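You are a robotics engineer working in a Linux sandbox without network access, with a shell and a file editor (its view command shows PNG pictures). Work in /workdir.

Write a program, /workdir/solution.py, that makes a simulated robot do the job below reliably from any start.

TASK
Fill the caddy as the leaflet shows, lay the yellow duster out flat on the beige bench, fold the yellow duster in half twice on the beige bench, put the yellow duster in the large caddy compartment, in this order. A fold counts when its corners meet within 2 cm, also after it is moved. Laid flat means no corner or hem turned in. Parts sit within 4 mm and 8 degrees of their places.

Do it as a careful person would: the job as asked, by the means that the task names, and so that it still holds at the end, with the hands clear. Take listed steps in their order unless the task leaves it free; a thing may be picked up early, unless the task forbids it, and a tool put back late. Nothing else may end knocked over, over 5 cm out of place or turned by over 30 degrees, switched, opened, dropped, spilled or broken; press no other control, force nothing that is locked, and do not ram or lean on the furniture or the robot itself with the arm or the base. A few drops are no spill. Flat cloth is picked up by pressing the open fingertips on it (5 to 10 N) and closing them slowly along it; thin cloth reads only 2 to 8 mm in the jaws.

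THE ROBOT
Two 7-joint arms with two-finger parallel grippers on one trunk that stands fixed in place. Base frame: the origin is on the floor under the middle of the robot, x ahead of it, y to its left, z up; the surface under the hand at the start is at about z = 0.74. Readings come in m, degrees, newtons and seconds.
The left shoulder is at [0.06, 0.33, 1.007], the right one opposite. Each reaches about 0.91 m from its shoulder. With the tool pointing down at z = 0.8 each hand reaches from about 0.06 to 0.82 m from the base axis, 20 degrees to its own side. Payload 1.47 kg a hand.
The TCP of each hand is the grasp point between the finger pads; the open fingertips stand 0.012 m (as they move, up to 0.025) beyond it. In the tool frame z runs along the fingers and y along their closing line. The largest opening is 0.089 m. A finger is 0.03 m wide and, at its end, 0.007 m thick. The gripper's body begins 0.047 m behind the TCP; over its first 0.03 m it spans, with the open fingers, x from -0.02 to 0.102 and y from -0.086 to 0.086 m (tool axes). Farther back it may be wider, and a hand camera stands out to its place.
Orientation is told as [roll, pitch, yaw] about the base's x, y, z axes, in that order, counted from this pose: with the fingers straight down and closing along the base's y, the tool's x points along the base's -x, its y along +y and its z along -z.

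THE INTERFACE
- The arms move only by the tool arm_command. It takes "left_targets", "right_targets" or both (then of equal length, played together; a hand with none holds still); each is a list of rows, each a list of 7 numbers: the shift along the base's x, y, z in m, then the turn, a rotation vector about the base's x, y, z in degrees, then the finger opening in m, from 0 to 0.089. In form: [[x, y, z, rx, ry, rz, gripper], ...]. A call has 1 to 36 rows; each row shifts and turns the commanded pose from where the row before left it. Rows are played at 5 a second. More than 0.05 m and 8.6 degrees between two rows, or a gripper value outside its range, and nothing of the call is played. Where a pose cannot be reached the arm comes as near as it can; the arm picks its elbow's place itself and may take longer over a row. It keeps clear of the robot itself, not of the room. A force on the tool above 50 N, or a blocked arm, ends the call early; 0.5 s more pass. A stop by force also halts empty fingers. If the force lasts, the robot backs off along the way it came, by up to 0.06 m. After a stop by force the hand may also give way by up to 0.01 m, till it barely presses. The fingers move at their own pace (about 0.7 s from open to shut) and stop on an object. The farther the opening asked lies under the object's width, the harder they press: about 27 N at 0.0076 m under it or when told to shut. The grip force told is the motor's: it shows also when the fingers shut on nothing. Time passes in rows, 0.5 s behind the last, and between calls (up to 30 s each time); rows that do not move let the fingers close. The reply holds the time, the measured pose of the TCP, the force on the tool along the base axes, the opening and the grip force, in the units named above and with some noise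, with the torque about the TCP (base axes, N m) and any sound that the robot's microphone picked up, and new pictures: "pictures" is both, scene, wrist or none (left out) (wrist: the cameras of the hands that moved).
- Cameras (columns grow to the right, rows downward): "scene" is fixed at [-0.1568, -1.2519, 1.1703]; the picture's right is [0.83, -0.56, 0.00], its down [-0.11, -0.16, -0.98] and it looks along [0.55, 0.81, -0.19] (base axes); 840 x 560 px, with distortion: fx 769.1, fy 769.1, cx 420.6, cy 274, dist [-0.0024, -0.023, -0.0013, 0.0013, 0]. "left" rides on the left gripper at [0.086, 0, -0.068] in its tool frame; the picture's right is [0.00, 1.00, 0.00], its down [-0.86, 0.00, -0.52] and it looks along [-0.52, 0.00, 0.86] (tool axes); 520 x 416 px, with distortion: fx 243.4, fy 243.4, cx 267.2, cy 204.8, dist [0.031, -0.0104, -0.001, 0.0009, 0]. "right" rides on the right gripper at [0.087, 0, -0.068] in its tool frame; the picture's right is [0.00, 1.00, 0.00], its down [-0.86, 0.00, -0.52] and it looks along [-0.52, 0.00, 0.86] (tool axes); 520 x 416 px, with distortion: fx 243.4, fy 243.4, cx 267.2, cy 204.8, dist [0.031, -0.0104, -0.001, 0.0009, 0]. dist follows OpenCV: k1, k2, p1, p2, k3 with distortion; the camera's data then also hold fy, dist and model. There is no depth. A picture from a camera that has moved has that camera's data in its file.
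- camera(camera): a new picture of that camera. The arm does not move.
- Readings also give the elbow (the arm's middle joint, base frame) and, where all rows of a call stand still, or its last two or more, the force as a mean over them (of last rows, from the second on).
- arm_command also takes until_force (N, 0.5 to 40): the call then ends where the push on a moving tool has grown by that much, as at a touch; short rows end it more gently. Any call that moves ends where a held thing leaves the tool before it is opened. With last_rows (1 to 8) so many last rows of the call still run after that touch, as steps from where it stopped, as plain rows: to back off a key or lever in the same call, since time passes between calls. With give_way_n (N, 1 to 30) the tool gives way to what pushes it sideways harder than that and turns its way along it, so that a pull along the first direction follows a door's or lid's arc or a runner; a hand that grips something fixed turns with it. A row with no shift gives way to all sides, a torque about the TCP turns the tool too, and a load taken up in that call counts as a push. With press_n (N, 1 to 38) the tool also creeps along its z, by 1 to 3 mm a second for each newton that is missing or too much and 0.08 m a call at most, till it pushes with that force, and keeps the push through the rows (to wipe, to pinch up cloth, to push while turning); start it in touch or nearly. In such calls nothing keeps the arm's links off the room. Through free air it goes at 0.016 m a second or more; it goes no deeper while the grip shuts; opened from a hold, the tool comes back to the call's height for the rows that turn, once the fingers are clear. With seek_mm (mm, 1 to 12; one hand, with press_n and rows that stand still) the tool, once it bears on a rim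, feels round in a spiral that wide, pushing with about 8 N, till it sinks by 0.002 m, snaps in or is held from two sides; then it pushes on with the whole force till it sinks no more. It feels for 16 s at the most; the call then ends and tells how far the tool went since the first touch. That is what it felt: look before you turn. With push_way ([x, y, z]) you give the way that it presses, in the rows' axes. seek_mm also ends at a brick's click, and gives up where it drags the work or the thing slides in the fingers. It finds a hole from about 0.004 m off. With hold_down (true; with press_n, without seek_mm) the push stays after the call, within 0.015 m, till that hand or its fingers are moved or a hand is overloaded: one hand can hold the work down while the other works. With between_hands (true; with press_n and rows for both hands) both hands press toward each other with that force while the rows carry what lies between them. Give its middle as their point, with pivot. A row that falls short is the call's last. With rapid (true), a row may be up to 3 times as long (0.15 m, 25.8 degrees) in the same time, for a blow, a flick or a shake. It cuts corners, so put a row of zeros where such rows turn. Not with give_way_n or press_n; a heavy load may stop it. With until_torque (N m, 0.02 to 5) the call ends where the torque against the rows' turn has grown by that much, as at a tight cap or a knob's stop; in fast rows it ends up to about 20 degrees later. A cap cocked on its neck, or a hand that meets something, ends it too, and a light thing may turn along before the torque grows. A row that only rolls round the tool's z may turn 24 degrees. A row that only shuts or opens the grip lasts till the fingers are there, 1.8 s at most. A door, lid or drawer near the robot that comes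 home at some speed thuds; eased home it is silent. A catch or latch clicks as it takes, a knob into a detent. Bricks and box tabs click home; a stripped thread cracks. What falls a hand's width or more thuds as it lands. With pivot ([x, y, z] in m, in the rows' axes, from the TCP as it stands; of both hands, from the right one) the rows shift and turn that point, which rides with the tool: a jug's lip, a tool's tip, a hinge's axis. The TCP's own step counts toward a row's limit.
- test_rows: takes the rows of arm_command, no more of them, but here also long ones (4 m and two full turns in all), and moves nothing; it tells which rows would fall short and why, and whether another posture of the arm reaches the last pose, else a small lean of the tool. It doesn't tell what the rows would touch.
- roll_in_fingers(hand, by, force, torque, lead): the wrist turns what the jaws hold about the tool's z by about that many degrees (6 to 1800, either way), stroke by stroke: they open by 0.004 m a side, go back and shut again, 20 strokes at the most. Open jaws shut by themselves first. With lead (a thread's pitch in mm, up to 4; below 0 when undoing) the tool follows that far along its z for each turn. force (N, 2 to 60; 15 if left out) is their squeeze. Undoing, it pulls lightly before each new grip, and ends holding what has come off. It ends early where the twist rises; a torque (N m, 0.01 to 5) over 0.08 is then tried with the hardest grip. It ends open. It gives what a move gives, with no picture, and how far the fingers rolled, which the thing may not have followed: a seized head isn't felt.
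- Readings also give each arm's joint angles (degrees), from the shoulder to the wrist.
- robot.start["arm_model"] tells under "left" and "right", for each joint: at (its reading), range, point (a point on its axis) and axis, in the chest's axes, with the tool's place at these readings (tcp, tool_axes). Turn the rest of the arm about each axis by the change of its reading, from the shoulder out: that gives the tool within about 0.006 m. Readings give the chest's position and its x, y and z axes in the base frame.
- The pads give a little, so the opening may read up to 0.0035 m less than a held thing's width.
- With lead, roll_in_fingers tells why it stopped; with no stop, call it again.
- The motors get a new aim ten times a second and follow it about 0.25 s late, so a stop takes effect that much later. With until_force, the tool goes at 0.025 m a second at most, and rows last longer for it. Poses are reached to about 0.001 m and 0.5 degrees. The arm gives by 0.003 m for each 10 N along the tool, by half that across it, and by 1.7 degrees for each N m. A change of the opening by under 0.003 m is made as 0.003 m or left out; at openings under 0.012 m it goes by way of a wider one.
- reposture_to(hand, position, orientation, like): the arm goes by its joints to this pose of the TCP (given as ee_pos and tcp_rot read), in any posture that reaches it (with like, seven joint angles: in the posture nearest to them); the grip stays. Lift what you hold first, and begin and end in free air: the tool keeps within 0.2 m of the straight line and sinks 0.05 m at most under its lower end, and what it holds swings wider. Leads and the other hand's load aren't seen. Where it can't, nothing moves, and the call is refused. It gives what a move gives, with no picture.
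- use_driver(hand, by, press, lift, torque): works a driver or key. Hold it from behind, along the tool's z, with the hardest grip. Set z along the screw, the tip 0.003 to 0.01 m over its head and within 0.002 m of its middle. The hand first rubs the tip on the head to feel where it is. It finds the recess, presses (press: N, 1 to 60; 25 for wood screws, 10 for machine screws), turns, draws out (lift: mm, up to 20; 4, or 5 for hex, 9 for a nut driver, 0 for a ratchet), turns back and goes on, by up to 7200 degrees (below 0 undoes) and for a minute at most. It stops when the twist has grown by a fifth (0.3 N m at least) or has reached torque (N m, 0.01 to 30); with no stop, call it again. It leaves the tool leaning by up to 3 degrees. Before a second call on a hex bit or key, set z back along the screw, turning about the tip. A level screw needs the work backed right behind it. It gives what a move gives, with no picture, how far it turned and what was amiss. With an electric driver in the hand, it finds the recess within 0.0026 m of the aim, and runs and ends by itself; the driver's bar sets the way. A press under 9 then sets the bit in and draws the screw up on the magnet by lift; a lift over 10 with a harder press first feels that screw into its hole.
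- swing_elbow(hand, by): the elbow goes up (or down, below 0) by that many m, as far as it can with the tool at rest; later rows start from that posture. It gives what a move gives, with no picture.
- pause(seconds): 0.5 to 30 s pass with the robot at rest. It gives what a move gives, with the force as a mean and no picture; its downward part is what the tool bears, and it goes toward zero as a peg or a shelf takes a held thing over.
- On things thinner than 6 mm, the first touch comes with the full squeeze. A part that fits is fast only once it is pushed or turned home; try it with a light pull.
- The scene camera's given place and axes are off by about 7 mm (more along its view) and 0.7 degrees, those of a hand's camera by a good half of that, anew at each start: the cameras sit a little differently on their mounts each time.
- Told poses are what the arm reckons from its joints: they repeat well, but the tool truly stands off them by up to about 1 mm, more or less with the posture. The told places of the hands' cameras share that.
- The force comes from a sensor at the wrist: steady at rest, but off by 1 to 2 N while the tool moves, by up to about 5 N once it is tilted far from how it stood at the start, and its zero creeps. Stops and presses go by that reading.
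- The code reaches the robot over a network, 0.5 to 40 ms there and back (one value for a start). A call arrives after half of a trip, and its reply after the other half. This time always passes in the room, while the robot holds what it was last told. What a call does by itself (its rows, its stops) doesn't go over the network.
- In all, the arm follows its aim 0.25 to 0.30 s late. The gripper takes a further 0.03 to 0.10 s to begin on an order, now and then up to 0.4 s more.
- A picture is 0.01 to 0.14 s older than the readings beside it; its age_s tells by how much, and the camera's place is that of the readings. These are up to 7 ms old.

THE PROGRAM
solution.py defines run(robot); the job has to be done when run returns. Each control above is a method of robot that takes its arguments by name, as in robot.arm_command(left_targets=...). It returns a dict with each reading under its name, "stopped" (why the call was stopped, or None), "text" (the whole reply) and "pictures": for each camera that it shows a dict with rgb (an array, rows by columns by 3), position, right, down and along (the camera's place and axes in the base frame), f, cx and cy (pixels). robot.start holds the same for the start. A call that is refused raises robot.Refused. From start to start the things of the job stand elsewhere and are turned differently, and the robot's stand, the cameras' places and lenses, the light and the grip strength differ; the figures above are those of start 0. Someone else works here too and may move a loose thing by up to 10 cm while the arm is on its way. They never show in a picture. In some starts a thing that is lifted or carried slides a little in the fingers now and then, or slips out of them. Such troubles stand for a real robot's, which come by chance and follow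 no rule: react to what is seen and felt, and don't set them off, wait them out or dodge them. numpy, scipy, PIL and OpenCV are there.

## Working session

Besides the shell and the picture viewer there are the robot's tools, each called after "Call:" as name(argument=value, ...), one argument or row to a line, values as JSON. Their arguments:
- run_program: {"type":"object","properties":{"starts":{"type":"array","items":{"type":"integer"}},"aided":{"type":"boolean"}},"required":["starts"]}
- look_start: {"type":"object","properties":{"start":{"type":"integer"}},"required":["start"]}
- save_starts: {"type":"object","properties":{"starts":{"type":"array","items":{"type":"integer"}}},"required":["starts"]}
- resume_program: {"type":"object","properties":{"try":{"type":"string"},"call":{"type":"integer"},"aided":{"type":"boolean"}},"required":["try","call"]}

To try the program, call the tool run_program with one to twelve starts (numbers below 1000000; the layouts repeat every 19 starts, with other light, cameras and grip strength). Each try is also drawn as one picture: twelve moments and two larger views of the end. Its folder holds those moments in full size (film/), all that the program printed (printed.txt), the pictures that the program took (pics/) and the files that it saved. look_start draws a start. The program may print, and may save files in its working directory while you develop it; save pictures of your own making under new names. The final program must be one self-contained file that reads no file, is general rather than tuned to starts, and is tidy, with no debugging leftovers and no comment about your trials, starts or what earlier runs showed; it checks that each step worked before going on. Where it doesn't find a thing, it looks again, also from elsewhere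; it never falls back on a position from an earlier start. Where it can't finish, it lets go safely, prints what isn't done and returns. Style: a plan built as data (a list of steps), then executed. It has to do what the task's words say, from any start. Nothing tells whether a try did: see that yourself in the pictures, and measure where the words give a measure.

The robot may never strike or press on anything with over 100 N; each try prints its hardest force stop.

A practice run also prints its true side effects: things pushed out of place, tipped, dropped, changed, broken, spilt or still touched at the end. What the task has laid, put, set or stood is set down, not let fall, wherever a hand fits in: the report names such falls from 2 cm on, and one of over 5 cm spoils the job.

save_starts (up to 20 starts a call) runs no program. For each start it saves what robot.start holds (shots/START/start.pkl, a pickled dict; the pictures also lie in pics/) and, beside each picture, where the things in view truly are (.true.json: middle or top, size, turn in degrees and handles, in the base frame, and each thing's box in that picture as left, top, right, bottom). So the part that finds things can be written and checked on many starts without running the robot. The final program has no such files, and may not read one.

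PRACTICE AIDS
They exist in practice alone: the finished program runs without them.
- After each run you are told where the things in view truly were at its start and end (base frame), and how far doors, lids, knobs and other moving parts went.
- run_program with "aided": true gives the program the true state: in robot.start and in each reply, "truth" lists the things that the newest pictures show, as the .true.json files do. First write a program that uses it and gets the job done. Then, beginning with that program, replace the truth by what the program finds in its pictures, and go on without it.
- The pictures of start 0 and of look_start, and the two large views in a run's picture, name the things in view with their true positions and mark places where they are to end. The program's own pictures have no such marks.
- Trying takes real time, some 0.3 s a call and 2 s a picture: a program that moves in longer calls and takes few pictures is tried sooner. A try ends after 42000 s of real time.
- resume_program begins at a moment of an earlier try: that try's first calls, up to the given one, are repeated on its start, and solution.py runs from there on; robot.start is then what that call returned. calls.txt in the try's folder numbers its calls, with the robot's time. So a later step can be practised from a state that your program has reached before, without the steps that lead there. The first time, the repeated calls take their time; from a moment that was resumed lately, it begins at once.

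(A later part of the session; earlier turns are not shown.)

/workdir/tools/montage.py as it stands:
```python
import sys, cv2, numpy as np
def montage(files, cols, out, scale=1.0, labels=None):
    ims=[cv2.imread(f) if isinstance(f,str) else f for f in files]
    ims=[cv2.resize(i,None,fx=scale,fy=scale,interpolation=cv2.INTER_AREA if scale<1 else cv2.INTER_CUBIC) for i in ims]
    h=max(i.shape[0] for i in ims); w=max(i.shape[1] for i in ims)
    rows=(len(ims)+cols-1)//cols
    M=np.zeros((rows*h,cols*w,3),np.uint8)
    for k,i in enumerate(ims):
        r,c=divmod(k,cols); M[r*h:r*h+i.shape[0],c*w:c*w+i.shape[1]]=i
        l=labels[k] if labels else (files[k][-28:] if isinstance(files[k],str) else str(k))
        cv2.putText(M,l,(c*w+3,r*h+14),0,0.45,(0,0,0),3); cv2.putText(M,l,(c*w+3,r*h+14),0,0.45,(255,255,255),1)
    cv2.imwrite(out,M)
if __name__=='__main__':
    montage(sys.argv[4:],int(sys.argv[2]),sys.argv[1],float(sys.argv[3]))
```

```bash
cd /workdir && cat dev/wrap.py tools/b.sh tools/s.sh tools/views.py; ls runs/066*; ls runs/066*/* | head -30
```

```text
import pickle as _pk, time as _tm, sys as _sys, traceback as _tb
np.set_printoptions(precision=4,suppress=True,linewidth=200)
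_log=open('log.txt','w')
def log(*a): _log.write(' '.join(str(x) for x in a)+'\n'); _log.flush()
_print=print
def print(*a): _print(*a); log('PRINT',*a)
TRUTH={}
Pose.__repr__=lambda p:f"({p.x*1000:.1f},{p.y*1000:.1f},{wrap(p.yaw):.2f}"+(f",z{p.lift*1000:.0f})" if abs(p.lift)>1e-4 else ")")
def tpose(n): t=TRUTH.get(n); return Pose(*t['centre'][:2],t['yaw']+90) if t else Pose(0,0,0)
def terr(part,pose):
    """true pose seen from the given one"""
    ns={'long divider':['long divider'],'sponge':['pink sponge'],'cream cleaner':['cream cleaner bottle'],'glass spray':['glass spray bottle']}.get(part.name,['short divider0','short divider1'])
    return min((replace(pose,lift=0).sees(tpose(n)) for n in ns),key=lambda p:norm(p.centre))
def tnames(part): return {'long divider':['long divider'],'sponge':['pink sponge'],'cream cleaner':['cream cleaner bottle'],'glass spray':['glass spray bottle']}.get(part.name,['short divider0','short divider1'])
def tslide(part,held):
    ts=[TRUTH[n] for n in tnames(part) if n in TRUTH]
    if not ts: return ''
    t=max(ts,key=lambda t:t['centre'][2]); d=held.sees(Pose(*t['centre'][:2],t['yaw']+90))
    return f"{replace(d,lift=0)} dz{(t['centre'][2]+t['size'][2]/2-held.lift-part.shape.top)*1000:.0f} tilt{t.get('tilt')}"
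class _Rec:
    def __init__(s,r): s._r=r; s.start={"arm_model":ARM,**r.start}; s.Refused=r.Refused; s.n=0; s.last={}; s.t0=_tm.time(); s.clock=0; s.note(r.start)
    def note(s,r):
        k=0
        for t in r.get('truth') or []:
            n=t['name']
            if n=='short divider': n+=str(k); k+=1
            TRUTH[n]=t
    def __getattr__(s,name):
        f=getattr(s._r,name)
        def call(**kw):
            r=f(**kw); s.n+=1; s.note(r); s.clock=r.get('clock',s.clock)
            fr=_sys._getframe(1); names=[]
            while fr and len(names)<3:
                n=fr.f_code.co_name
                if n not in ('play','move','go','look','shift','<module>','<lambda>','run','_run','<listcomp>','<genexpr>') and fr.f_code.co_filename==call.__code__.co_filename: names.append(n)
                fr=fr.f_back
            tag='<'.join(names)
            if name=='camera':
                p=r['pictures'][kw['camera']]
                _pk.dump({'tag':tag,'cam':kw['camera'],'truth':r.get('truth'),'reading':{k:v for k,v in getattr(s,'last',{}).items() if k not in('pictures','text')},'pic':dict(p)},open(f'v_{s.n:04d}.pkl','wb'))
                log(f'  #{s.n} camera {kw["camera"]} {tag}')
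            elif name=='test_rows': log(f'  #{s.n} test {tag}',[str(v)[:110] for k,v in r.items() if 'short' in k])
            else:
                s.last=r
                hs=[h for h in HANDS if h+'_targets' in kw or kw.get('hand')==h] or HANDS
                ex=[l[:150] for l in r['text'].split('\n') if not l.startswith(('clock','left_','right_','chest')) and 'joints allow' not in l]
                log(f'  #{s.n} {s.clock:.0f}s/{_tm.time()-s.t0:.0f} {tag}',*[f"{h[0]}:{np.array(r[h+'_ee_pos'])} {np.array(r[h+'_tcp_rot'])} F{np.array(r[h+'_wrist_force'])} T{np.array(r[h+'_torque'])} w{r[h+'_grip_width']} j{np.round(r[h+'_joint angles']).astype(int).tolist()}".replace('  ',' ') for h in hs],*ex)
            return r
        return call
_run=run
def run(robot):
    try: _run(_Rec(robot))
    except Exception as e: log(_tb.format_exc()); print("CRASH",repr(e))
def tcloth():
    t=TRUTH.get('yellow duster')
    if not t: return ''
    C=np.array(t['own_corners']); g=[round(norm(C[i]-C[j])*1000) for i,j in ((0,1),(1,2),(2,3),(3,0),(0,2),(1,3))]
    return f"open {t['lies_open']} top {t['top_z']} gaps {g} at {np.round(C.mean(0)[:2],3)} z {[int(z*1000-741) for z in C[:,2]]}"
def tnear(p):
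    t=TRUTH.get('yellow duster')
    if not t: return ''
    d=np.linalg.norm((np.array(t['own_corners'])-p)[:,:2],axis=1); return f"c{d.argmin()}:{d.min()*1000:.0f}"
Pinch.__repr__=lambda p:f"({p.point[0]:.3f},{p.point[1]:.3f},{wrap(p.yaw):.0f})"
def peek(H,tag,cam='scene'):
    H.robot.camera(camera=cam); t=TRUTH.get('yellow duster')
    if t: C=np.array(t['own_corners']); log('PEEK',tag,tcloth().split(' at ')[0],np.round((C-vec(*C.mean(0)[:2],0.741))*1000).astype(int).tolist())
def tin(H,part,grip,tag):
    H.look(LEFT); ts=[TRUTH[n] for n in tnames(part) if n in TRUTH]
    if not ts: return
    mid=part.shape.middle; c=grip.holding(mid,H.place(LEFT),H.axes(LEFT))
    t=min(ts,key=lambda t:norm(c-t['centre'])); d=(np.array(t['centre'])-c)@H.axes(LEFT)*1000
    yaw=wrap(t['yaw']+90-bearing((H.axes(LEFT)@grip.axes.T)[:,0]))
    log('INHAND',part.name,tag,np.round(d,1),'yaw',round(yaw),'tilt',t.get('tilt'),'w',H.width(LEFT),H.squeeze(LEFT),'BIG' if norm(d)>3.5 or t.get('tilt',0)>2 else '')
def tlie(part,lie):
    ts=[TRUTH[n] for n in tnames(part) if n in TRUTH]
    if not ts: return ''
    t=min(ts,key=lambda t:norm(lie.middle-t['centre']))
    return f"at {np.round(lie.middle,3)} err {np.round((lie.middle-t['centre'])*1000,1)} tilt {math.degrees(math.acos(np.clip(lie.axes[2,2],-1,1))):.0f}/{t['tilt']}"
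#!/bin/bash
# b.sh [experiment file] : development build
cd /workdir; cat src/*.py $1 dev/arm.py dev/wrap.py > solution.py; python -m py_compile solution.py && rm -rf __pycache__
#!/bin/bash
# s.sh RUN pattern : filtered logs
for f in /workdir/runs/$1_*/log.txt; do echo "== $(basename $(dirname $f))"; grep -E "$2" $f | sed 's/j\[[^]]*\]//' | cut -c1-${3:-170}; done
import sys,glob,pickle,cv2,os,numpy as np
sys.path.insert(0,'/workdir/tools')
from montage import montage
def load(run):
    """run like '016_start4' -> dict call -> record with picture"""
    d={}
    for f in sorted(glob.glob(f'/workdir/runs/{run}/v_*.pkl')):
        r=pickle.load(open(f,'rb')); n=int(f[-8:-4]); r['n']=n
        g=sorted(glob.glob(f'/workdir/runs/{run}/pics/*.png'))[3+len(d):]
        if 'rgb' not in r['pic']: r['pic']['rgb']=cv2.imread(g[0])[:,:,::-1].copy()
        d[n]=r
    return d
if __name__=='__main__':
    cols=int(sys.argv[1]); sc=float(sys.argv[2]); ims=[];labs=[]
    for a in sys.argv[3:]:
        run,*idx=a.split(':'); d=load(run)
        for n in (eval('['+idx[0]+']') if idx else d):
            if n not in d: continue
            i=d[n]['pic']['rgb'][:,:,::-1].copy()
            if d[n]['cam']=='scene': i=cv2.resize(i,(624,416),interpolation=cv2.INTER_AREA)[:,52:572]
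            ims.append(i); labs.append(f"{run.split('start')[1]}#{n} {d[n]['tag'][:28]}")
    montage(ims,cols,'/workdir/viz/m.png',sc,labs)
runs/066_start150:
calls.txt
film
film.png
log.txt
pics
printed.txt
solution.py
v_0004.pkl
v_0007.pkl
v_0010.pkl
v_0013.pkl
v_0016.pkl
v_0019.pkl
v_0022.pkl
v_0026.pkl
v_0028.pkl
v_0033.pkl
v_0036.pkl
v_0039.pkl
v_0045.pkl
v_0052.pkl
v_0055.pkl
v_0058.pkl
v_0062.pkl
v_0064.pkl
v_0069.pkl
v_0076.pkl
v_0079.pkl
v_0082.pkl
v_0085.pkl
v_0088.pkl
v_0091.pkl
v_0094.pkl
v_0097.pkl
v_0100.pkl
v_0103.pkl
v_0106.pkl
v_0110.pkl
v_0112.pkl
v_0117.pkl
v_0120.pkl
v_0123.pkl
v_0131.pkl
v_0138.pkl
v_0141.pkl
v_0144.pkl
v_0148.pkl
v_0150.pkl
v_0155.pkl
v_0158.pkl
v_0161.pkl
v_0169.pkl
v_0176.pkl
v_0179.pkl
v_0182.pkl
v_0186.pkl
v_0188.pkl
v_0193.pkl
v_0201.pkl
v_0205.pkl
v_0208.pkl
v_0211.pkl
v_0214.pkl
v_0217.pkl
v_0220.pkl
v_0223.pkl
v_0226.pkl
v_0229.pkl
v_0232.pkl
v_0235.pkl
v_0246.pkl
v_0249.pkl
v_0252.pkl
v_0255.pkl
v_0258.pkl
v_0269.pkl
v_0272.pkl
v_0275.pkl
v_0278.pkl
v_0281.pkl
v_0292.pkl
v_0295.pkl
v_0298.pkl
v_0301.pkl
v_0304.pkl
v_0310.pkl
v_0313.pkl
v_0317.pkl
v_0324.pkl
v_0327.pkl
v_0330.pkl
v_0333.pkl
v_0336.pkl
v_0340.pkl
v_0342.pkl
v_0347.pkl
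v_0350.pkl
v_0353.pkl
v_0357.pkl
v_0364.pkl
v_0367.pkl
v_0370.pkl
v_0373.pkl
v_0376.pkl
v_0379.pkl
v_0382.pkl
v_0385.pkl
v_0387.pkl
v_0392.pkl
v_0400.pkl
v_0404.pkl
v_0407.pkl
v_0410.pkl
v_0413.pkl
v_0416.pkl
v_0419.pkl
v_0422.pkl
v_0425.pkl
v_0428.pkl
v_0431.pkl
v_0434.pkl
v_0437.pkl
v_0440.pkl
v_0443.pkl
v_0446.pkl
v_0449.pkl
v_0451.pkl
v_0456.pkl
v_0459.pkl
v_0462.pkl
v_0466.pkl
v_0472.pkl
v_0475.pkl
v_0478.pkl
v_0481.pkl
v_0484.pkl
v_0487.pkl
v_0490.pkl
v_0492.pkl
v_0497.pkl
v_0500.pkl
v_0503.pkl
v_0507.pkl
v_0513.pkl
v_0516.pkl
v_0519.pkl

runs/066_start151:
calls.txt
film
film.png
log.txt
pics
printed.txt
solution.py
v_0006.pkl
v_0009.pkl
v_0012.pkl
v_0015.pkl
v_0018.pkl
v_0021.pkl
v_0024.pkl
v_0028.pkl
v_0030.pkl
v_0035.pkl
v_0041.pkl
v_0045.pkl
v_0048.pkl
v_0051.pkl
v_0054.pkl
v_0057.pkl
v_0060.pkl
v_0063.pkl
v_0066.pkl
v_0069.pkl
v_0072.pkl
v_0075.pkl
v_0079.pkl
v_0081.pkl
v_0086.pkl
v_0089.pkl
v_0092.pkl
v_0098.pkl
v_0105.pkl
v_0108.pkl
v_0111.pkl
v_0115.pkl
v_0117.pkl
v_0122.pkl
v_0130.pkl
v_0134.pkl
v_0137.pkl
v_0140.pkl
v_0143.pkl
v_0146.pkl
v_0149.pkl
v_0152.pkl
v_0155.pkl
v_0158.pkl
v_0161.pkl
v_0164.pkl
v_0167.pkl
v_0171.pkl
v_0173.pkl
v_0178.pkl
v_0181.pkl
v_0184.pkl
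v_0192.pkl
v_0199.pkl
v_0202.pkl
v_0206.pkl
v_0208.pkl
v_0213.pkl
v_0216.pkl
v_0219.pkl
v_0227.pkl
v_0234.pkl
v_0237.pkl
v_0241.pkl
v_0243.pkl
v_0248.pkl
v_0251.pkl
v_0254.pkl
v_0262.pkl
v_0269.pkl
v_0272.pkl
v_0276.pkl
v_0278.pkl
v_0283.pkl
v_0291.pkl
v_0295.pkl
v_0298.pkl
v_0301.pkl
v_0304.pkl
v_0307.pkl
v_0310.pkl
v_0313.pkl
v_0316.pkl
v_0319.pkl
v_0322.pkl
v_0325.pkl
v_0331.pkl
v_0338.pkl
v_0341.pkl
v_0344.pkl
v_0347.pkl
v_0350.pkl
v_0353.pkl
v_0356.pkl
v_0359.pkl
v_0362.pkl
v_0365.pkl
v_0368.pkl
v_0374.pkl
v_0377.pkl
v_0381.pkl
v_0391.pkl
v_0394.pkl
v_0397.pkl
v_0400.pkl
v_0403.pkl
v_0407.pkl
v_0409.pkl
v_0414.pkl
v_0417.pkl
v_0420.pkl
v_0445.pkl
v_0453.pkl
v_0463.pkl
v_0466.pkl
v_0469.pkl
v_0472.pkl
v_0475.pkl
v_0479.pkl
v_0481.pkl
v_0486.pkl
v_0489.pkl
v_0492.pkl
v_0517.pkl
v_0525.pkl
v_0535.pkl
v_0538.pkl
v_0541.pkl
v_0544.pkl
v_0547.pkl
v_0551.pkl
v_0553.pkl
v_0558.pkl
v_0561.pkl
v_0564.pkl
v_0589.pkl
v_0597.pkl
v_0607.pkl
v_0610.pkl
v_0613.pkl
v_0616.pkl
v_0619.pkl
v_0623.pkl
v_0625.pkl
v_0630.pkl
v_0633.pkl
v_0636.pkl
v_0661.pkl
v_0669.pkl
v_0679.pkl
v_0682.pkl
v_0685.pkl
v_0688.pkl
v_0691.pkl
v_0695.pkl
v_0697.pkl
v_0702.pkl
v_0705.pkl
v_0711.pkl
v_0714.pkl
v_0717.pkl
v_0720.pkl
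v_0723.pkl
v_0726.pkl
v_0729.pkl
v_0732.pkl
v_0735.pkl
v_0738.pkl
v_0741.pkl
v_0744.pkl
v_0747.pkl
v_0750.pkl
v_0753.pkl
v_0756.pkl
v_0763.pkl
v_0770.pkl
v_0773.pkl
v_0776.pkl
v_0779.pkl
v_0782.pkl
v_0785.pkl
v_0788.pkl
v_0791.pkl
v_0794.pkl
v_0797.pkl
v_0800.pkl
v_0811.pkl
v_0814.pkl
v_0817.pkl
v_0820.pkl
v_0823.pkl
v_0834.pkl
v_0837.pkl
v_0840.pkl
v_0843.pkl
v_0846.pkl
v_0856.pkl
v_0859.pkl
v_0862.pkl
v_0865.pkl
v_0868.pkl
v_0871.pkl
v_0874.pkl
v_0877.pkl
v_0880.pkl
v_0883.pkl
v_0886.pkl
v_0897.pkl
v_0900.pkl
v_0903.pkl
v_0906.pkl
v_0909.pkl
v_0919.pkl
v_0922.pkl
v_0925.pkl
v_0928.pkl
v_0931.pkl
v_0934.pkl
v_0937.pkl
v_0940.pkl
v_0943.pkl
v_0946.pkl
v_0949.pkl
v_0960.pkl
v_0963.pkl
v_0966.pkl
v_0969.pkl
v_0972.pkl
v_0982.pkl
v_0985.pkl
v_0988.pkl
v_0991.pkl
v_0994.pkl
v_0997.pkl
v_1000.pkl
v_1003.pkl
v_1006.pkl
v_1009.pkl
v_1012.pkl
v_1023.pkl
v_1026.pkl
v_1029.pkl
v_1032.pkl
v_1035.pkl

runs/066_start152:
calls.txt
film
film.png
log.txt
pics
printed.txt
solution.py
v_0004.pkl
v_0007.pkl
v_0010.pkl
v_0013.pkl
v_0016.pkl
v_0019.pkl
v_0022.pkl
v_0026.pkl
v_0028.pkl
v_0033.pkl
v_0036.pkl
v_0039.pkl
v_0045.pkl
v_0052.pkl
v_0055.pkl
v_0058.pkl
v_0062.pkl
v_0064.pkl
v_0069.pkl
v_0075.pkl
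v_0079.pkl
v_0082.pkl
v_0085.pkl
v_0088.pkl
v_0091.pkl
v_0094.pkl
v_0097.pkl
v_0100.pkl
v_0103.pkl
v_0106.pkl
v_0109.pkl
v_0115.pkl
v_0122.pkl
v_0125.pkl
v_0128.pkl
v_0131.pkl
v_0134.pkl
v_0137.pkl
v_0140.pkl
v_0143.pkl
v_0146.pkl
v_0149.pkl
v_0152.pkl
v_0158.pkl
v_0165.pkl
v_0168.pkl
v_0171.pkl
v_0174.pkl
v_0177.pkl
v_0180.pkl
v_0183.pkl
v_0186.pkl
v_0189.pkl
v_0192.pkl
v_0195.pkl
v_0201.pkl
v_0208.pkl
v_0211.pkl
v_0214.pkl
v_0217.pkl
v_0220.pkl
v_0223.pkl
v_0226.pkl
v_0229.pkl
v_0232.pkl
v_0235.pkl
v_0238.pkl
v_0244.pkl
v_0251.pkl
v_0254.pkl
v_0257.pkl
v_0260.pkl
v_0263.pkl
v_0266.pkl
v_0269.pkl
v_0272.pkl
v_0275.pkl
v_0278.pkl
v_0281.pkl
v_0287.pkl
v_0294.pkl
v_0297.pkl
v_0300.pkl
v_0303.pkl
v_0306.pkl
v_0309.pkl
v_0312.pkl
v_0315.pkl
v_0318.pkl
v_0321.pkl
v_0324.pkl
v_0330.pkl
v_0337.pkl
v_0340.pkl
v_0343.pkl
v_0346.pkl
v_0349.pkl
v_0352.pkl
v_0355.pkl
v_0358.pkl
v_0361.pkl
v_0364.pkl
v_0367.pkl
v_0373.pkl
v_0380.pkl
v_0383.pkl
v_0386.pkl
v_0389.pkl
v_0392.pkl
v_0395.pkl
v_0398.pkl
v_0401.pkl
v_0404.pkl
v_0407.pkl
v_0410.pkl
v_0416.pkl
v_0423.pkl
v_0426.pkl
v_0429.pkl
v_0432.pkl
v_0435.pkl
v_0438.pkl
v_0441.pkl
v_0444.pkl
v_0447.pkl
v_0450.pkl
v_0453.pkl
v_0459.pkl
v_0466.pkl
v_0469.pkl
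v_0472.pkl
v_0475.pkl
v_0478.pkl
v_0481.pkl
v_0484.pkl
v_0487.pkl
v_0490.pkl
v_0493.pkl
v_0496.pkl
v_0502.pkl
v_0509.pkl
v_0512.pkl
v_0515.pkl
v_0518.pkl
v_0521.pkl
v_0524.pkl
v_0527.pkl
v_0530.pkl
v_0533.pkl
v_0536.pkl
v_0539.pkl
v_0545.pkl
v_0552.pkl
v_0555.pkl
v_0558.pkl
v_0561.pkl
v_0564.pkl
v_0567.pkl
v_0570.pkl
v_0573.pkl
v_0576.pkl
v_0579.pkl
v_0582.pkl
v_0588.pkl
v_0591.pkl
v_0595.pkl
v_0605.pkl
v_0608.pkl
v_0611.pkl
v_0614.pkl
v_0617.pkl

runs/066_start153:
calls.txt
film
film.png
log.txt
pics
printed.txt
solution.py
v_0006.pkl
v_0009.pkl
v_0012.pkl
v_0015.pkl
v_0018.pkl
v_0021.pkl
v_0024.pkl
v_0028.pkl
v_0030.pkl
v_0035.pkl
v_0042.pkl
v_0046.pkl
v_0049.pkl
v_0052.pkl
v_0055.pkl
v_0058.pkl
v_0061.pkl
v_0064.pkl
v_0067.pkl
v_0070.pkl
v_0073.pkl
v_0076.pkl
v_0087.pkl
v_0090.pkl
v_0093.pkl
v_0096.pkl
v_0099.pkl
v_0110.pkl
v_0113.pkl
v_0116.pkl
v_0119.pkl
v_0122.pkl
v_0133.pkl
v_0136.pkl
v_0139.pkl
v_0142.pkl
v_0145.pkl
v_0156.pkl
v_0159.pkl
v_0162.pkl
v_0165.pkl
v_0168.pkl
v_0179.pkl
v_0182.pkl
v_0185.pkl
v_0188.pkl
v_0191.pkl
v_0198.pkl
v_0205.pkl
v_0208.pkl
v_0211.pkl
v_0214.pkl
v_0217.pkl
v_0220.pkl
v_0223.pkl
v_0226.pkl
v_0229.pkl
v_0232.pkl
v_0235.pkl
v_0242.pkl
v_0249.pkl
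v_0252.pkl
v_0255.pkl
v_0258.pkl
v_0261.pkl
v_0264.pkl
v_0267.pkl
v_0270.pkl
v_0273.pkl
v_0276.pkl
v_0279.pkl
v_0286.pkl
v_0293.pkl
v_0296.pkl
v_0299.pkl
v_0302.pkl
v_0305.pkl
v_0308.pkl
v_0311.pkl
v_0314.pkl
v_0317.pkl
v_0320.pkl
v_0323.pkl
v_0330.pkl
v_0337.pkl
v_0340.pkl
v_0343.pkl
v_0346.pkl
v_0349.pkl
v_0352.pkl
v_0355.pkl
v_0358.pkl
v_0361.pkl
v_0364.pkl
v_0367.pkl
v_0374.pkl
v_0381.pkl
v_0384.pkl
v_0387.pkl
v_0390.pkl
v_0393.pkl
v_0396.pkl
v_0399.pkl
v_0402.pkl
v_0405.pkl
v_0408.pkl
v_0411.pkl
v_0418.pkl
v_0421.pkl
v_0427.pkl
v_0428.pkl
v_0429.pkl
v_0436.pkl
v_0437.pkl
v_0441.pkl
v_0446.pkl
v_0456.pkl
v_0459.pkl
v_0462.pkl
v_0465.pkl
v_0468.pkl
v_0472.pkl
v_0474.pkl
v_0479.pkl
v_0482.pkl
v_0485.pkl
v_0491.pkl
v_0498.pkl
v_0501.pkl
v_0504.pkl
v_0508.pkl
v_0510.pkl
v_0515.pkl
v_0523.pkl
v_0527.pkl
v_0530.pkl
v_0533.pkl
v_0536.pkl
v_0539.pkl
v_0542.pkl
v_0545.pkl
v_0548.pkl
v_0551.pkl
v_0554.pkl
v_0557.pkl
v_0560.pkl
v_0563.pkl
v_0566.pkl
v_0570.pkl
v_0572.pkl
v_0577.pkl
v_0580.pkl
v_0583.pkl
v_0591.pkl
v_0598.pkl
v_0601.pkl
v_0604.pkl
v_0608.pkl
v_0610.pkl
v_0615.pkl
v_0621.pkl
v_0625.pkl
v_0628.pkl
v_0631.pkl
v_0634.pkl
v_0637.pkl
v_0640.pkl
v_0643.pkl
v_0646.pkl
v_0649.pkl
v_0652.pkl
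v_0655.pkl
v_0659.pkl
v_0661.pkl
v_0666.pkl
v_0669.pkl
v_0672.pkl
v_0676.pkl
v_0683.pkl
v_0686.pkl
v_0689.pkl
v_0692.pkl
v_0695.pkl
v_0698.pkl
v_0700.pkl
v_0705.pkl
v_0708.pkl
v_0711.pkl
v_0715.pkl
v_0721.pkl
v_0724.pkl
v_0727.pkl
v_0734.pkl
v_0738.pkl
v_0744.pkl
v_0747.pkl
v_0750.pkl
v_0753.pkl
v_0756.pkl
v_0759.pkl
v_0761.pkl
v_0766.pkl
v_0769.pkl
v_0772.pkl
v_0775.pkl
v_0778.pkl
v_0781.pkl
v_0784.pkl
v_0787.pkl
v_0790.pkl
v_0793.pkl
v_0796.pkl
v_0799.pkl
v_0802.pkl
v_0805.pkl
v_0807.pkl
v_0812.pkl
v_0815.pkl
v_0818.pkl
v_0821.pkl
v_0824.pkl
v_0827.pkl
v_0830.pkl
v_0833.pkl
v_0836.pkl
v_0839.pkl
v_0842.pkl
v_0845.pkl
v_0849.pkl
v_0852.pkl
v_0855.pkl
v_0858.pkl
v_0861.pkl
v_0864.pkl
v_0867.pkl
v_0870.pkl
v_0873.pkl
v_0876.pkl
v_0879.pkl
v_0882.pkl
v_0885.pkl
v_0888.pkl
v_0890.pkl
v_0895.pkl
v_0898.pkl
v_0901.pkl
v_0904.pkl
v_0907.pkl
v_0910.pkl
v_0913.pkl
v_0916.pkl
v_0919.pkl
v_0922.pkl
v_0925.pkl
v_0928.pkl
v_0931.pkl
v_0934.pkl
v_0936.pkl
v_0941.pkl
v_0944.pkl
v_0947.pkl
v_0950.pkl
v_0953.pkl
v_0956.pkl
v_0959.pkl
v_0962.pkl
v_0965.pkl
v_0968.pkl
v_0971.pkl
v_0974.pkl
v_0977.pkl
v_0980.pkl
v_0982.pkl
v_0987.pkl
v_0990.pkl
v_0993.pkl
v_0996.pkl
v_0999.pkl
v_1002.pkl
v_1005.pkl
v_1008.pkl
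v_1011.pkl
v_1014.pkl
v_1017.pkl
v_1020.pkl
v_1023.pkl
v_1026.pkl
v_1028.pkl
v_1033.pkl
v_1036.pkl
v_1039.pkl
v_1042.pkl
v_1045.pkl
v_1048.pkl
v_1051.pkl
v_1054.pkl
v_1057.pkl
v_1060.pkl
v_1063.pkl
v_1066.pkl
v_1069.pkl
v_1072.pkl
v_1074.pkl
v_1079.pkl
v_1082.pkl
v_1085.pkl
v_1089.pkl
v_1095.pkl
v_1098.pkl
v_1101.pkl

runs/066_start154:
calls.txt
film
film.png
log.txt
pics
printed.txt
solution.py
v_0004.pkl
v_0007.pkl
v_0010.pkl
v_0013.pkl
v_0016.pkl
v_0019.pkl
v_0022.pkl
v_0026.pkl
v_0028.pkl
v_0033.pkl
v_0036.pkl
v_0039.pkl
v_0045.pkl
v_0052.pkl
v_0055.pkl
v_0058.pkl
v_0062.pkl
v_0064.pkl
v_0069.pkl
v_0072.pkl
v_0075.pkl
v_0083.pkl
v_0090.pkl
v_0093.pkl
v_0097.pkl
v_0099.pkl
v_0104.pkl
v_0107.pkl
v_0110.pkl
v_0118.pkl
v_0125.pkl
v_0128.pkl
v_0132.pkl
v_0134.pkl
v_0139.pkl
v_0142.pkl
v_0145.pkl
v_0153.pkl
v_0160.pkl
v_0163.pkl
v_0167.pkl
v_0169.pkl
v_0174.pkl
v_0177.pkl
v_0180.pkl
v_0188.pkl
v_0195.pkl
v_0198.pkl
v_0202.pkl
v_0204.pkl
v_0209.pkl
v_0212.pkl
v_0215.pkl
v_0223.pkl
v_0230.pkl
v_0233.pkl
v_0237.pkl
v_0239.pkl
v_0244.pkl
v_0247.pkl
v_0250.pkl
v_0258.pkl
v_0265.pkl
v_0268.pkl
v_0272.pkl
v_0274.pkl
v_0279.pkl
v_0282.pkl
v_0285.pkl
v_0293.pkl
v_0300.pkl
v_0303.pkl
v_0306.pkl
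v_0310.pkl
v_0312.pkl
v_0317.pkl
v_0320.pkl
v_0323.pkl
v_0327.pkl
v_0334.pkl
v_0337.pkl
v_0340.pkl
v_0343.pkl
v_0346.pkl
v_0349.pkl
v_0352.pkl
v_0355.pkl
v_0358.pkl
v_0361.pkl
v_0363.pkl
v_0368.pkl
v_0371.pkl
v_0374.pkl
v_0378.pkl
v_0384.pkl
v_0387.pkl
v_0390.pkl
v_0393.pkl
v_0396.pkl
v_0399.pkl
v_0401.pkl
v_0406.pkl
v_0412.pkl
v_0416.pkl
v_0419.pkl
v_0422.pkl
v_0425.pkl
v_0428.pkl
v_0431.pkl
v_0434.pkl
v_0437.pkl
v_0440.pkl
v_0443.pkl
v_0446.pkl
v_0452.pkl
v_0455.pkl
v_0459.pkl
v_0466.pkl
v_0469.pkl
v_0472.pkl
v_0475.pkl
v_0478.pkl
v_0484.pkl
v_0487.pkl
v_0491.pkl
v_0498.pkl
v_0501.pkl
v_0504.pkl
v_0507.pkl
v_0510.pkl
v_0513.pkl
v_0516.pkl
v_0519.pkl
v_0521.pkl
v_0526.pkl
v_0529.pkl
v_0532.pkl
v_0536.pkl
v_0542.pkl
v_0545.pkl
v_0552.pkl
v_0556.pkl
v_0562.pkl
v_0565.pkl

runs/066_start155:
calls.txt
film
film.png
log.txt
pics
printed.txt
solution.py
v_0006.pkl
v_0009.pkl
v_0012.pkl
v_0015.pkl
v_0018.pkl
v_0021.pkl
v_0024.pkl
v_0028.pkl
v_0030.pkl
v_0035.pkl
v_0043.pkl
v_0047.pkl
v_0050.pkl
v_0053.pkl
v_0056.pkl
v_0059.pkl
v_0062.pkl
v_0065.pkl
v_0068.pkl
v_0071.pkl
v_0074.pkl
v_0077.pkl
v_0080.pkl
v_0083.pkl
v_0086.pkl
v_0090.pkl
v_0092.pkl
v_0097.pkl
v_0104.pkl
v_0108.pkl
v_0111.pkl
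v_0114.pkl
v_0117.pkl
v_0120.pkl
v_0123.pkl
v_0126.pkl
v_0129.pkl
v_0132.pkl
v_0135.pkl
v_0138.pkl
v_0145.pkl
v_0152.pkl
v_0155.pkl
v_0158.pkl
v_0161.pkl
v_0164.pkl
v_0167.pkl
v_0170.pkl
v_0173.pkl
v_0176.pkl
v_0179.pkl
v_0182.pkl
v_0189.pkl
v_0196.pkl
v_0199.pkl
v_0202.pkl
v_0205.pkl
v_0208.pkl
v_0211.pkl
v_0214.pkl
v_0217.pkl
v_0220.pkl
v_0223.pkl
v_0226.pkl
v_0233.pkl
v_0240.pkl
v_0243.pkl
v_0246.pkl
v_0249.pkl
v_0252.pkl
v_0255.pkl
v_0258.pkl
v_0261.pkl
v_0264.pkl
v_0267.pkl
v_0270.pkl
v_0277.pkl
v_0284.pkl
v_0287.pkl
v_0290.pkl
v_0293.pkl
v_0296.pkl
v_0299.pkl
v_0302.pkl
v_0305.pkl
v_0308.pkl
v_0311.pkl
v_0314.pkl
v_0321.pkl
v_0328.pkl
v_0331.pkl
v_0334.pkl
v_0337.pkl
v_0340.pkl
v_0343.pkl
v_0346.pkl
v_0349.pkl
v_0352.pkl
v_0355.pkl
v_0358.pkl
v_0365.pkl
v_0372.pkl
v_0375.pkl
v_0378.pkl
v_0381.pkl
v_0384.pkl
v_0387.pkl
v_0390.pkl
v_0393.pkl
v_0396.pkl
v_0399.pkl
v_0402.pkl
v_0409.pkl
v_0416.pkl
v_0419.pkl
v_0422.pkl
v_0425.pkl
v_0428.pkl
v_0431.pkl
v_0434.pkl
v_0437.pkl
v_0440.pkl
v_0443.pkl
v_0446.pkl
v_0453.pkl
v_0460.pkl
v_0463.pkl
v_0466.pkl
v_0469.pkl
v_0472.pkl
v_0475.pkl
v_0478.pkl
v_0481.pkl
v_0484.pkl
v_0487.pkl
v_0490.pkl
v_0497.pkl
v_0504.pkl
v_0507.pkl
v_0510.pkl
v_0513.pkl
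v_0516.pkl
v_0519.pkl
v_0522.pkl
v_0525.pkl
v_0528.pkl
v_0531.pkl
v_0534.pkl
v_0541.pkl
v_0548.pkl
v_0551.pkl
v_0554.pkl
v_0557.pkl
v_0560.pkl
v_0563.pkl
v_0566.pkl
v_0569.pkl
v_0572.pkl
v_0575.pkl
v_0578.pkl
v_0585.pkl
v_0592.pkl
v_0595.pkl
v_0598.pkl
v_0601.pkl
v_0604.pkl
v_0607.pkl
v_0610.pkl
v_0613.pkl
v_0616.pkl
v_0619.pkl
v_0622.pkl
v_0629.pkl
runs/066_start150/calls.txt
runs/066_start150/film.png
runs/066_start150/log.txt
runs/066_start150/printed.txt
runs/066_start150/solution.py
runs/066_start150/v_0004.pkl
runs/066_start150/v_0007.pkl
runs/066_start150/v_0010.pkl
runs/066_start150/v_0013.pkl
runs/066_start150/v_0016.pkl
runs/066_start150/v_0019.pkl
runs/066_start150/v_0022.pkl
runs/066_start150/v_0026.pkl
runs/066_start150/v_0028.pkl
runs/066_start150/v_0033.pkl
runs/066_start150/v_0036.pkl
runs/066_start150/v_0039.pkl
runs/066_start150/v_0045.pkl
runs/066_start150/v_0052.pkl
runs/066_start150/v_0055.pkl
runs/066_start150/v_0058.pkl
runs/066_start150/v_0062.pkl
runs/066_start150/v_0064.pkl
runs/066_start150/v_0069.pkl
runs/066_start150/v_0076.pkl
runs/066_start150/v_0079.pkl
runs/066_start150/v_0082.pkl
runs/066_start150/v_0085.pkl
runs/066_start150/v_0088.pkl
runs/066_start150/v_0091.pkl
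```

```bash
cd /workdir && df -h . | tail -1; sed -n '/RESCUE/,/LOST/p' runs/066_start153/log.txt | grep -vE 'camera|follow' | sed 's/j\[[^]]*\]//' | cut -c1-200 | head -16; echo; grep -E 'REACH|INHAND.*gripped|STUDY' runs/066_start153/log.txt | cut -c1-120 | sed -n '10,30p'
```

```text
/dev/vda        252G  7.9G   74G  10% /
RESCUE long divider Jaws(width=0.044, approach=0.056, shut=0.0) [0.0244 0.05   0.765 ] (89.34249393852127, array([ 0.336 , -5.8586,  0.    ])) None 0.0
  #192 344s/302 grip<reach_for<rescue l:[0.3376 0.3429 0.9499] [ -0.2 -0.1 -38.3] F[-0.1 -0.3 0.5] T[ 0.05 -0.01 0. ] w0.0555 
  #193 348s/305 travel<come_down_to<reach_for l:[0.4117 0.2275 0.9502] [-5.9 -0.5 89.1] F[-0.1 -0.1 0.8] T[0.04 0.02 0.02] w0.0555 
  #194 350s/306 come_down_to<reach_for<rescue l:[0.4115 0.2276 0.8182] [-5.8 -0.5 89.2] F[ 0. -0.3 1.4] T[0.03 0.03 0.02] w0.0555 
  #195 356s/310 reach_for<rescue<fit l:[0.4163 0.2276 0.7653] [-5.8 -0.5 89.2] F[ 0.1 -0.3 1.3] T[0.01 0.02 0.01] w0.0555  stopped in row 28 (left hand): the force on the tool changed by as much as wa
REACH -0.003 stopped in row 28 (left hand): the force on the tool changed by as much as was asked; the commanded pose now lies on the row's line, as far along as the tool got
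  #196 357s/311 rescue<fit l:[0.4163 0.2279 0.7672] [-5.8 -0.5 89.2] F[ 0. -0.5 0.7] T[0.08 0.02 0.01] w0.0555 
  #197 358s/313 grip<rescue<fit l:[0.4164 0.2278 0.7676] [-5.9 -0.5 89.2] F[ 0.2 -0.3 1.7] T[-0.01 0.  0.01] w0.0 
INHAND long divider gripped [-1.1 -8.   3.6] yaw 180 tilt 90 w 0.0 19.7 BIG
  #199 359s/314 lift_off<rescue<fit l:[0.4163 0.2279 0.7972] [-5.9 -0.5 89.2] F[ 0. -0.2 0.9] T[ 0.03 0.03 -0.01] w0.0 
  #200 360s/315 lift_off<rescue<fit l:[0.4166 0.2282 0.8588] [-5.7 -0.2 89.7] F[0. 0.3 0.7] T[-0.05 0.01 0. ] w0.0 
LOST long divider [0.4166 0.2282 0.8588] 0.0 19.7
RESCUE long divider Jaws(width=0.044, approach=0.056, shut=0.0) [-0.0244  0.05    0.765 ] (94.63593925296091, array([ 0.7576, -3.7843,  0.    ])) None 0.0
  #236 416s/368 grip<reach_for<rescue l:[0.3427 0.3455 0.9498] [ -0.1  0. -37.7] F[-0.4 -0.2 0.7] T[ 0.04 -0.07 0. ] w0.0555 
  #237 421s/371 travel<come_down_to<reach_for l:[0.426 0.228 0.9506] [-3.7 -0.2 94.7] F[-0.4 0.5 0.8] T[-0.07 -0.03 -0.01] w0.0555 
  #238 422s/372 come_down_to<reach_for<rescue l:[0.4259 0.2279 0.8168] [-3.8 -0.6 94.8] F[-0.4 0.1 0.7] T[-0.01 -0.04 -0.01] w0.0555 

STUDY long divider at [0.421 0.317 0.743] err [ 1.8 -0.1  2.3] tilt 92/90
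REACH -0.0117 stopped in row 25 (left hand): the force on the tool changed by as much as was asked; the commanded pose n
STUDY long divider at [0.42  0.278 0.742] err [0.7 0.1 0.8] tilt 87/90
REACH -0.003 stopped in row 28 (left hand): the force on the tool changed by as much as was asked; the commanded pose no
INHAND long divider gripped [-1.1 -8.   3.6] yaw 180 tilt 90 w 0.0 19.7 BIG
STUDY long divider at [0.427 0.279 0.744] err [ 0.2 -0.3  2.8] tilt 92/90
REACH -0.0036 stopped in row 28 (left hand): the force on the tool changed by as much as was asked; the commanded pose n
INHAND long divider gripped [-2.   3.4  2.6] yaw -8 tilt 90 w 0.0 17.3 BIG
STUDY long divider at [0.425 0.28  0.744] err [ 0.3 -0.1  3.2] tilt 93/90
REACH -0.0028 stopped in row 27 (left hand): the force on the tool changed by as much as was asked; the commanded pose n
INHAND long divider gripped [-0.6 -0.4  2.4] yaw 2 tilt 90 w 0.0 17.5 BIG
STUDY long divider at [0.426 0.279 0.744] err [ 0.1 -0.5  2.6] tilt 89/90
REACH -0.0044 stopped in row 28 (left hand): the force on the tool changed by as much as was asked; the commanded pose n
INHAND long divider gripped [-0.6 -8.6  1.3] yaw -177 tilt 92 w 0.0235 24.4 BIG
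STUDY long divider at [0.426 0.283 0.744] err [-1.1  0.4  2.8] tilt 93/90
REACH -0.0032 stopped in row 27 (left hand): the force on the tool changed by as much as was asked; the commanded pose n
INHAND long divider gripped [ -0.  -12.2   2.5] yaw -7 tilt 90 w 0.0107 23.8 BIG
STUDY long divider at [0.426 0.284 0.743] err [-0.2 -0.2  2.1] tilt 90/90
REACH -0.0045 stopped in row 28 (left hand): the force on the tool changed by as much as was asked; the commanded pose n
INHAND long divider gripped [ 0.1  1.  -2.6] yaw 147 tilt 90 w 0.044 23.5 BIG
STUDY long divider at [0.376 0.174 0.765] err [-1.6  0.1  3.1] tilt 5/0
```

```bash
cd /workdir && grep -E 'PLAN|DOWN|INHAND|SITS|follow|ASIDE|STUDY' runs/066_start154/log.txt | sed -n '8,42p' | cut -c1-150
```

```text
follow long divider 3 1.0 (670.1,414.0,-89.61,z1) (-0.0,-0.1,-0.39)
SITS long divider (0.0,-0.2,-179.80,z1) true (-0.0,-0.0,-180.00)
PLAN far short divider (529.3,393.6,0.00) (704.0,359.1,0.18) 0.09 [0.     0.     0.7855] (-90.00000000000001, array([ 0., -0.,  0.]))
follow far short divider 1 1.0 (528.8,394.2,0.01) (0.2,-0.2,-0.01)
follow far short divider 1 1.0 (528.8,394.0,0.04) (0.2,0.0,-0.04)
INHAND far short divider gripped [ 0.4 -0.2  1.1] yaw 0 tilt 0 w 0.0027 24.8 
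INHAND far short divider lifted [ 0.4 -0.3  0.9] yaw 0 tilt 0 w 0.0027 25.0 
DOWN far short divider 0 0 0 0.0017 [-0.01, 0.02, 0.0]
INHAND far short divider down [0.4 0.7 0.7] yaw 0 tilt 0 w 0.0027 24.8 
follow far short divider 2 0.95 (701.2,363.2,0.24,z6) (2.8,-4.3,-0.24)
SITS far short divider (-2.9,4.2,-0.01,z6) true (-0.0,0.0,0.00)
PLAN far short divider (701.2,363.2,0.24,z6) (704.1,359.1,0.25) 0.09 [0.     0.     0.7855] (-90.00000000000001, array([ 0., -0.,  0.]))
follow far short divider 1 0.98 (702.5,360.0,0.17,z6) (1.5,-1.0,-0.17)
follow far short divider 1 0.98 (702.5,360.2,0.18,z6) (1.5,-1.2,-0.18)
INHAND far short divider gripped [-1.1  0.   5.1] yaw 0 tilt 0 w 0.0027 24.5 BIG
INHAND far short divider lifted [-1.2  0.2  5.3] yaw 0 tilt 0 w 0.0027 25.0 BIG
DOWN far short divider 0 0 0 0.0062 [-0.08, 0.02, -0.01]
INHAND far short divider down [-0.7 -0.1  5.2] yaw 0 tilt 0 w 0.0027 25.2 BIG
follow far short divider 2 0.96 (700.8,362.0,0.36,z5) (1.2,-3.0,-0.36)
SITS far short divider (-1.5,4.1,0.45,z5) true (-1.0,1.0,0.00)
PLAN far short divider (700.8,362.0,0.36,z5) (702.2,357.9,-0.09) 0.09 [0.     0.     0.7855] (-90.00000000000001, array([ 0., -0.,  0.]))
follow far short divider 1 0.98 (701.8,359.6,0.47,z5) (0.2,-0.6,-0.47)
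follow far short divider 1 0.98 (701.9,359.9,0.33,z5) (0.1,-0.9,-0.33)
INHAND far short divider gripped [-0.6 -0.2  4.4] yaw 0 tilt 0 w 0.0032 24.9 BIG
INHAND far short divider lifted [-0.9 -0.1  4.1] yaw 0 tilt 0 w 0.0027 25.4 BIG
DOWN far short divider 0 0 0 0.0055 [-0.06, 0.02, 0.01]
INHAND far short divider down [-1.2  0.6  4.5] yaw 0 tilt 0 w 0.0027 25.4 BIG
follow far short divider 2 0.96 (701.3,360.9,0.22,z5) (1.7,-3.9,-0.22)
SITS far short divider (-1.1,4.5,-0.02,z5) true (1.0,0.0,0.00)
PLAN far short divider (701.3,360.9,0.22,z5) (702.4,356.4,0.25) 0.09 [0.     0.     0.7855] (-90.00000000000001, array([ 0., -0.,  0.]))
follow far short divider 1 0.98 (702.4,358.1,0.27,z5) (0.6,-1.1,-0.27)
follow far short divider 1 0.98 (702.3,358.4,0.16,z5) (0.7,-1.4,-0.16)
INHAND far short divider gripped [-1.4  0.7  4.4] yaw 0 tilt 0 w 0.0027 24.9 BIG
INHAND far short divider lifted [-1.  -0.1  3.9] yaw 0 tilt 0 w 0.0027 24.6 BIG
DOWN far short divider 0 0 0 0.0052 [0.01, 0.05, 0.0]
```

```bash
cd /workdir && grep -E 'PLAN|DOWN|INHAND|SITS|ASIDE|STUDY|DROP' runs/066_start151/log.txt | sed -n '5,62p' | cut -c1-130
```

```text
INHAND long divider gripped [ 0.4 -0.  -0.9] yaw 0 tilt 2 w 0.003 25.2 
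INHAND long divider lifted [ 0.5  0.5 -1.4] yaw 0 tilt 0 w 0.0027 24.9 
DOWN long divider 0 0 0 -0.0001 [0.06, 0.02, 0.0]
INHAND long divider down [ 0.2 -0.4 -1.2] yaw 0 tilt 0 w 0.0027 25.1 
SITS long divider (0.2,-0.0,-179.82,z1) true (-0.0,0.6,-180.00)
INHAND far short divider gripped [ 0.6 -0.3  0.6] yaw 0 tilt 0 w 0.0027 25.1 
DROP far short divider 0.89 [([-130, 32, 25], -90.0, 1), ([34, -100, 26], -88.0, 1)]
STUDY far short divider at [0.697 0.298 0.768] err [-0.9 -2.8  1.6] tilt 6/1
SITS far short divider (-2.1,4.4,179.94,z6) true (-0.5,0.8,0.00)
PLAN far short divider (696.1,305.0,-177.57,z6) (698.4,300.7,-177.51) 0.09 [0.     0.     0.7855] (-90.00000000000001, array([ 0.,
INHAND far short divider gripped [2.4 0.2 4.8] yaw 180 tilt 0 w 0.0027 24.4 BIG
INHAND far short divider lifted [2.4 0.2 4.7] yaw -180 tilt 0 w 0.0027 25.0 BIG
DOWN far short divider 0 0 0 0.0055 [0.0, 0.05, 0.0]
INHAND far short divider down [2.5 0.3 4.5] yaw 180 tilt 0 w 0.0027 24.6 BIG
SITS far short divider (-1.1,4.7,-179.77,z5) true (-0.5,-0.2,0.00)
PLAN far short divider (696.8,302.8,-177.53,z5) (698.0,298.1,-177.75) 0.09 [0.     0.     0.7855] (-90.00000000000001, array([ 0.,
INHAND far short divider gripped [4.3 0.4 4.1] yaw -180 tilt 0 w 0.003 25.3 BIG
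INHAND far short divider lifted [4.3 0.5 4.2] yaw -180 tilt 0 w 0.0027 25.2 BIG
DOWN far short divider 0 0 0 0.0049 [-0.02, 0.04, -0.03]
INHAND far short divider down [ 3.5 -0.1  3.9] yaw 180 tilt 0 w 0.0027 24.8 BIG
SITS far short divider (-1.7,4.6,-179.80,z6) true (-0.5,-0.2,0.00)
PLAN far short divider (695.9,299.6,-177.56,z6) (697.8,295.1,-177.76) 0.09 [0.     0.     0.7855] (-90.00000000000001, array([ 0.,
INHAND far short divider gripped [ 3.  -0.5  4.5] yaw 180 tilt 0 w 0.0027 24.6 BIG
INHAND far short divider lifted [3.9 0.2 4.9] yaw -180 tilt 0 w 0.0027 25.0 BIG
DOWN far short divider 0 0 0 0.0056 [0.05, 0.08, -0.03]
INHAND far short divider down [3.8 0.2 4.6] yaw 180 tilt 0 w 0.0027 24.7 BIG
SITS far short divider (0.3,0.2,-179.54,z1) true (-0.5,-0.2,0.00)
INHAND near short divider gripped [ 0.7 -0.1 -0.1] yaw 0 tilt 0 w 0.0027 24.6 
DROP near short divider 0.66 [([-34, -98, 37], 92.0, 12), ([35, -101, 26], -88.0, 0)]
STUDY near short divider at [0.627 0.29  0.779] err [-2.1 -3.2  2.5] tilt 169/12
INHAND near short divider gripped [3.9 0.2 2.3] yaw 179 tilt 12 w 0.0027 25.1 BIG
STUDY near short divider at [0.626 0.287 0.78 ] err [-0.8 -2.9  2.6] tilt 167/12
INHAND near short divider gripped [-3.2 -0.6  2.7] yaw -1 tilt 12 w 0.0027 25.1 BIG
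INHAND near short divider lifted [-3.6  0.1  2.1] yaw -1 tilt 13 w 0.003 25.0 BIG
INHAND near short divider down [-3.  -0.6  2.3] yaw 0 tilt 0 w 0.0027 24.9 BIG
STUDY near short divider at [0.463 0.146 0.765] err [ 0.4 -1.5  2.6] tilt 3/0
PLAN near short divider (462.3,146.6,65.63,z-3) (625.2,286.9,3.27) 0.09 [0.     0.     0.7855] (89.99999999999999, array([ 0., -0.
INHAND near short divider gripped [ 1.  -0.8 -0.9] yaw -180 tilt 0 w 0.0027 25.5 
INHAND near short divider lifted [ 0.5 -0.2  4.5] yaw -180 tilt 0 w 0.0027 24.7 BIG
DOWN near short divider 0 0 0 0.0687 [-0.05, 0.08, -0.01]
DOWN near short divider 0.8 0 0 0.0702 [-0.04, 0.06, -0.01]
DOWN near short divider -0.8 0 0 0.0703 [-0.02, 0.05, -0.01]
DOWN near short divider 0 0.7 0 0.0703 [-0.02, 0.07, 0.0]
DOWN near short divider 0 -0.7 0 0.0702 [-0.01, 0.06, -0.01]
DOWN near short divider 1.6 0 0 0.0701 [-0.03, 0.07, -0.01]
DOWN near short divider -1.6 0 0 0.07 [-0.02, 0.08, -0.01]
INHAND near short divider blocked [1.  0.  4.2] yaw 180 tilt 1 w 0.0027 24.6 BIG
ASIDE near short divider [0.465  0.1459 0.762 ] (155.55125292609745, array([ 0., -0.,  0.]))
INHAND near short divider down [0.7 0.4 4.6] yaw -180 tilt 0 w 0.0027 24.9 BIG
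STUDY near short divider at [0.467 0.144 0.765] err [-0.2 -0.5  2.9] tilt 177/0
PLAN near short divider (466.0,145.5,65.92,z-1) (625.2,286.9,3.27) 0.09 [0.     0.     0.7855] (89.99999999999999, array([ 0., -0.
INHAND near short divider gripped [-0.2 -0.2  0.4] yaw -180 tilt 0 w 0.0027 25.4 
INHAND near short divider lifted [-0.7 -0.3  0.7] yaw -180 tilt 0 w 0.0027 24.3 
DOWN near short divider 0 0 0 0.0666 [0.0, 0.05, 0.0]
DOWN near short divider 0.8 0 0 0.0664 [0.01, 0.07, 0.0]
DOWN near short divider -0.8 0 0 0.0663 [-0.01, 0.08, -0.01]
DOWN near short divider 0 0.7 0 0.0662 [-0.02, 0.06, 0.0]
DOWN near short divider 0 -0.7 0 0.0665 [-0.03, 0.05, 0.0]
```

```bash
cd /workdir && awk '/PLAN near short divider \(462.3/{f=1} f' runs/066_start151/log.txt | grep -vE 'camera' | sed -n '13,26p' | cut -c1-230; python tools/views.py 3 0.8 066_start151:414,417,420
```

```text
  #415 596s/550 lift_off<take<fit l:[0.4623 0.1471 0.8118] [ 0.1  0. 155.6] F[0.5 0.1 0.1] T[-0.03 0.07 -0.01] w0.0027 j[27, 9, -2, 134, 1, 37, -1]
  #416 596s/552 lift_off<take<fit l:[0.4615 0.1471 0.872 ] [ 0.1  0. 155.6] F[0.2 0. 0.6] T[ 0.  0.04 -0.01] w0.0027 j[27, 2, -2, 131, 0, 47, 0]
INHAND near short divider lifted [ 0.5 -0.2  4.5] yaw -180 tilt 0 w 0.0027 24.7 BIG
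  #418 599s/555 travel<fit l:[0.6247 0.2869 0.8762] [-0.4 0. 93.3] F[0.4 0.3 0.4] T[-0.05 0.07 -0.01] w0.0027 j[3, 23, 2, 102, -1, 55, -82]
  #419 600s/556 put<fit l:[0.6248 0.287 0.876 ] [ 0.  0.2 93.3] F[ 0.4 -0.3 0.4] T[ 0.01 0.08 -0.01] w0.0027 j[3, 24, 2, 101, -1, 55, -82]
  #421 601s/558 put<fit l:[0.626 0.2872 0.8544] [ 0.2 -0.3 93.3] F[0.6 0.6 3.2] T[ 0.02 0.06 -0.01] w0.0027 j[3, 26, 2, 102, -1, 53, -82]
  #422 602s/559 lower<slot_in<put l:[0.6245 0.2886 0.8535] [ 0.2 -0.1 93.4] F[ 0.6 -0.4 2. ] T[-0.05 0.04 -0.01] w0.0027 j[3, 25, 2, 102, -1, 52, -82]
  #423 603s/561 lower<slot_in<put l:[0.6259 0.2896 0.8533] [ 0.2 -0.1 93.4] F[ 0.7 -0.1 2.1] T[-0.01 0.06 -0.01] w0.0027 j[3, 26, 2, 102, -1, 52, -82] stopped in row 4 (left hand): the force on the tool changed by as much as was a
  #424 604s/562 lower<slot_in<put l:[0.6256 0.2873 0.8537] [ 0.1 0.1 93. ] F[0.1 1.1 2.9] T[ 0.  0.16 -0.01] w0.0027 j[3, 26, 2, 102, -1, 52, -82]
  #425 605s/564 lower<slot_in<put l:[0.6257 0.2865 0.8542] [ 0.  0.2 92.9] F[0.6 0. 2.1] T[-0.05 0.08 -0.01] w0.0027 j[3, 25, 2, 102, -1, 52, -82] stopped in row 3 (left hand): the force on the tool changed by as much as was asked
DOWN near short divider 0 0 0 0.0687 [-0.05, 0.08, -0.01]
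  #426 605s/566 slot_in<put<fit l:[0.6251 0.2865 0.8575] [ 0.1 0.2 92.9] F[0.5 0.1 0.2] T[-0.03 0.09 -0.01] w0.0027 j[3, 25, 2, 102, -1, 53, -82]
  #427 606s/567 lower<slot_in<put l:[0.6253 0.2866 0.8575] [ 0.  0.2 93.4] F[0.5 0.1 0.2] T[-0.03 0.08 -0.01] w0.0027 j[3, 25, 2, 102, -1, 53, -82]
  #428 607s/568 lower<slot_in<put l:[0.6267 0.2872 0.8557] [ 0.  0.2 93.4] F[0.5 0.1 0.9] T[-0.04 0.06 -0.01] w0.0027 j[3, 25, 2, 102, -1, 53, -82] stopped in row 4 (left hand): the force on the tool changed by as much as was aske
```

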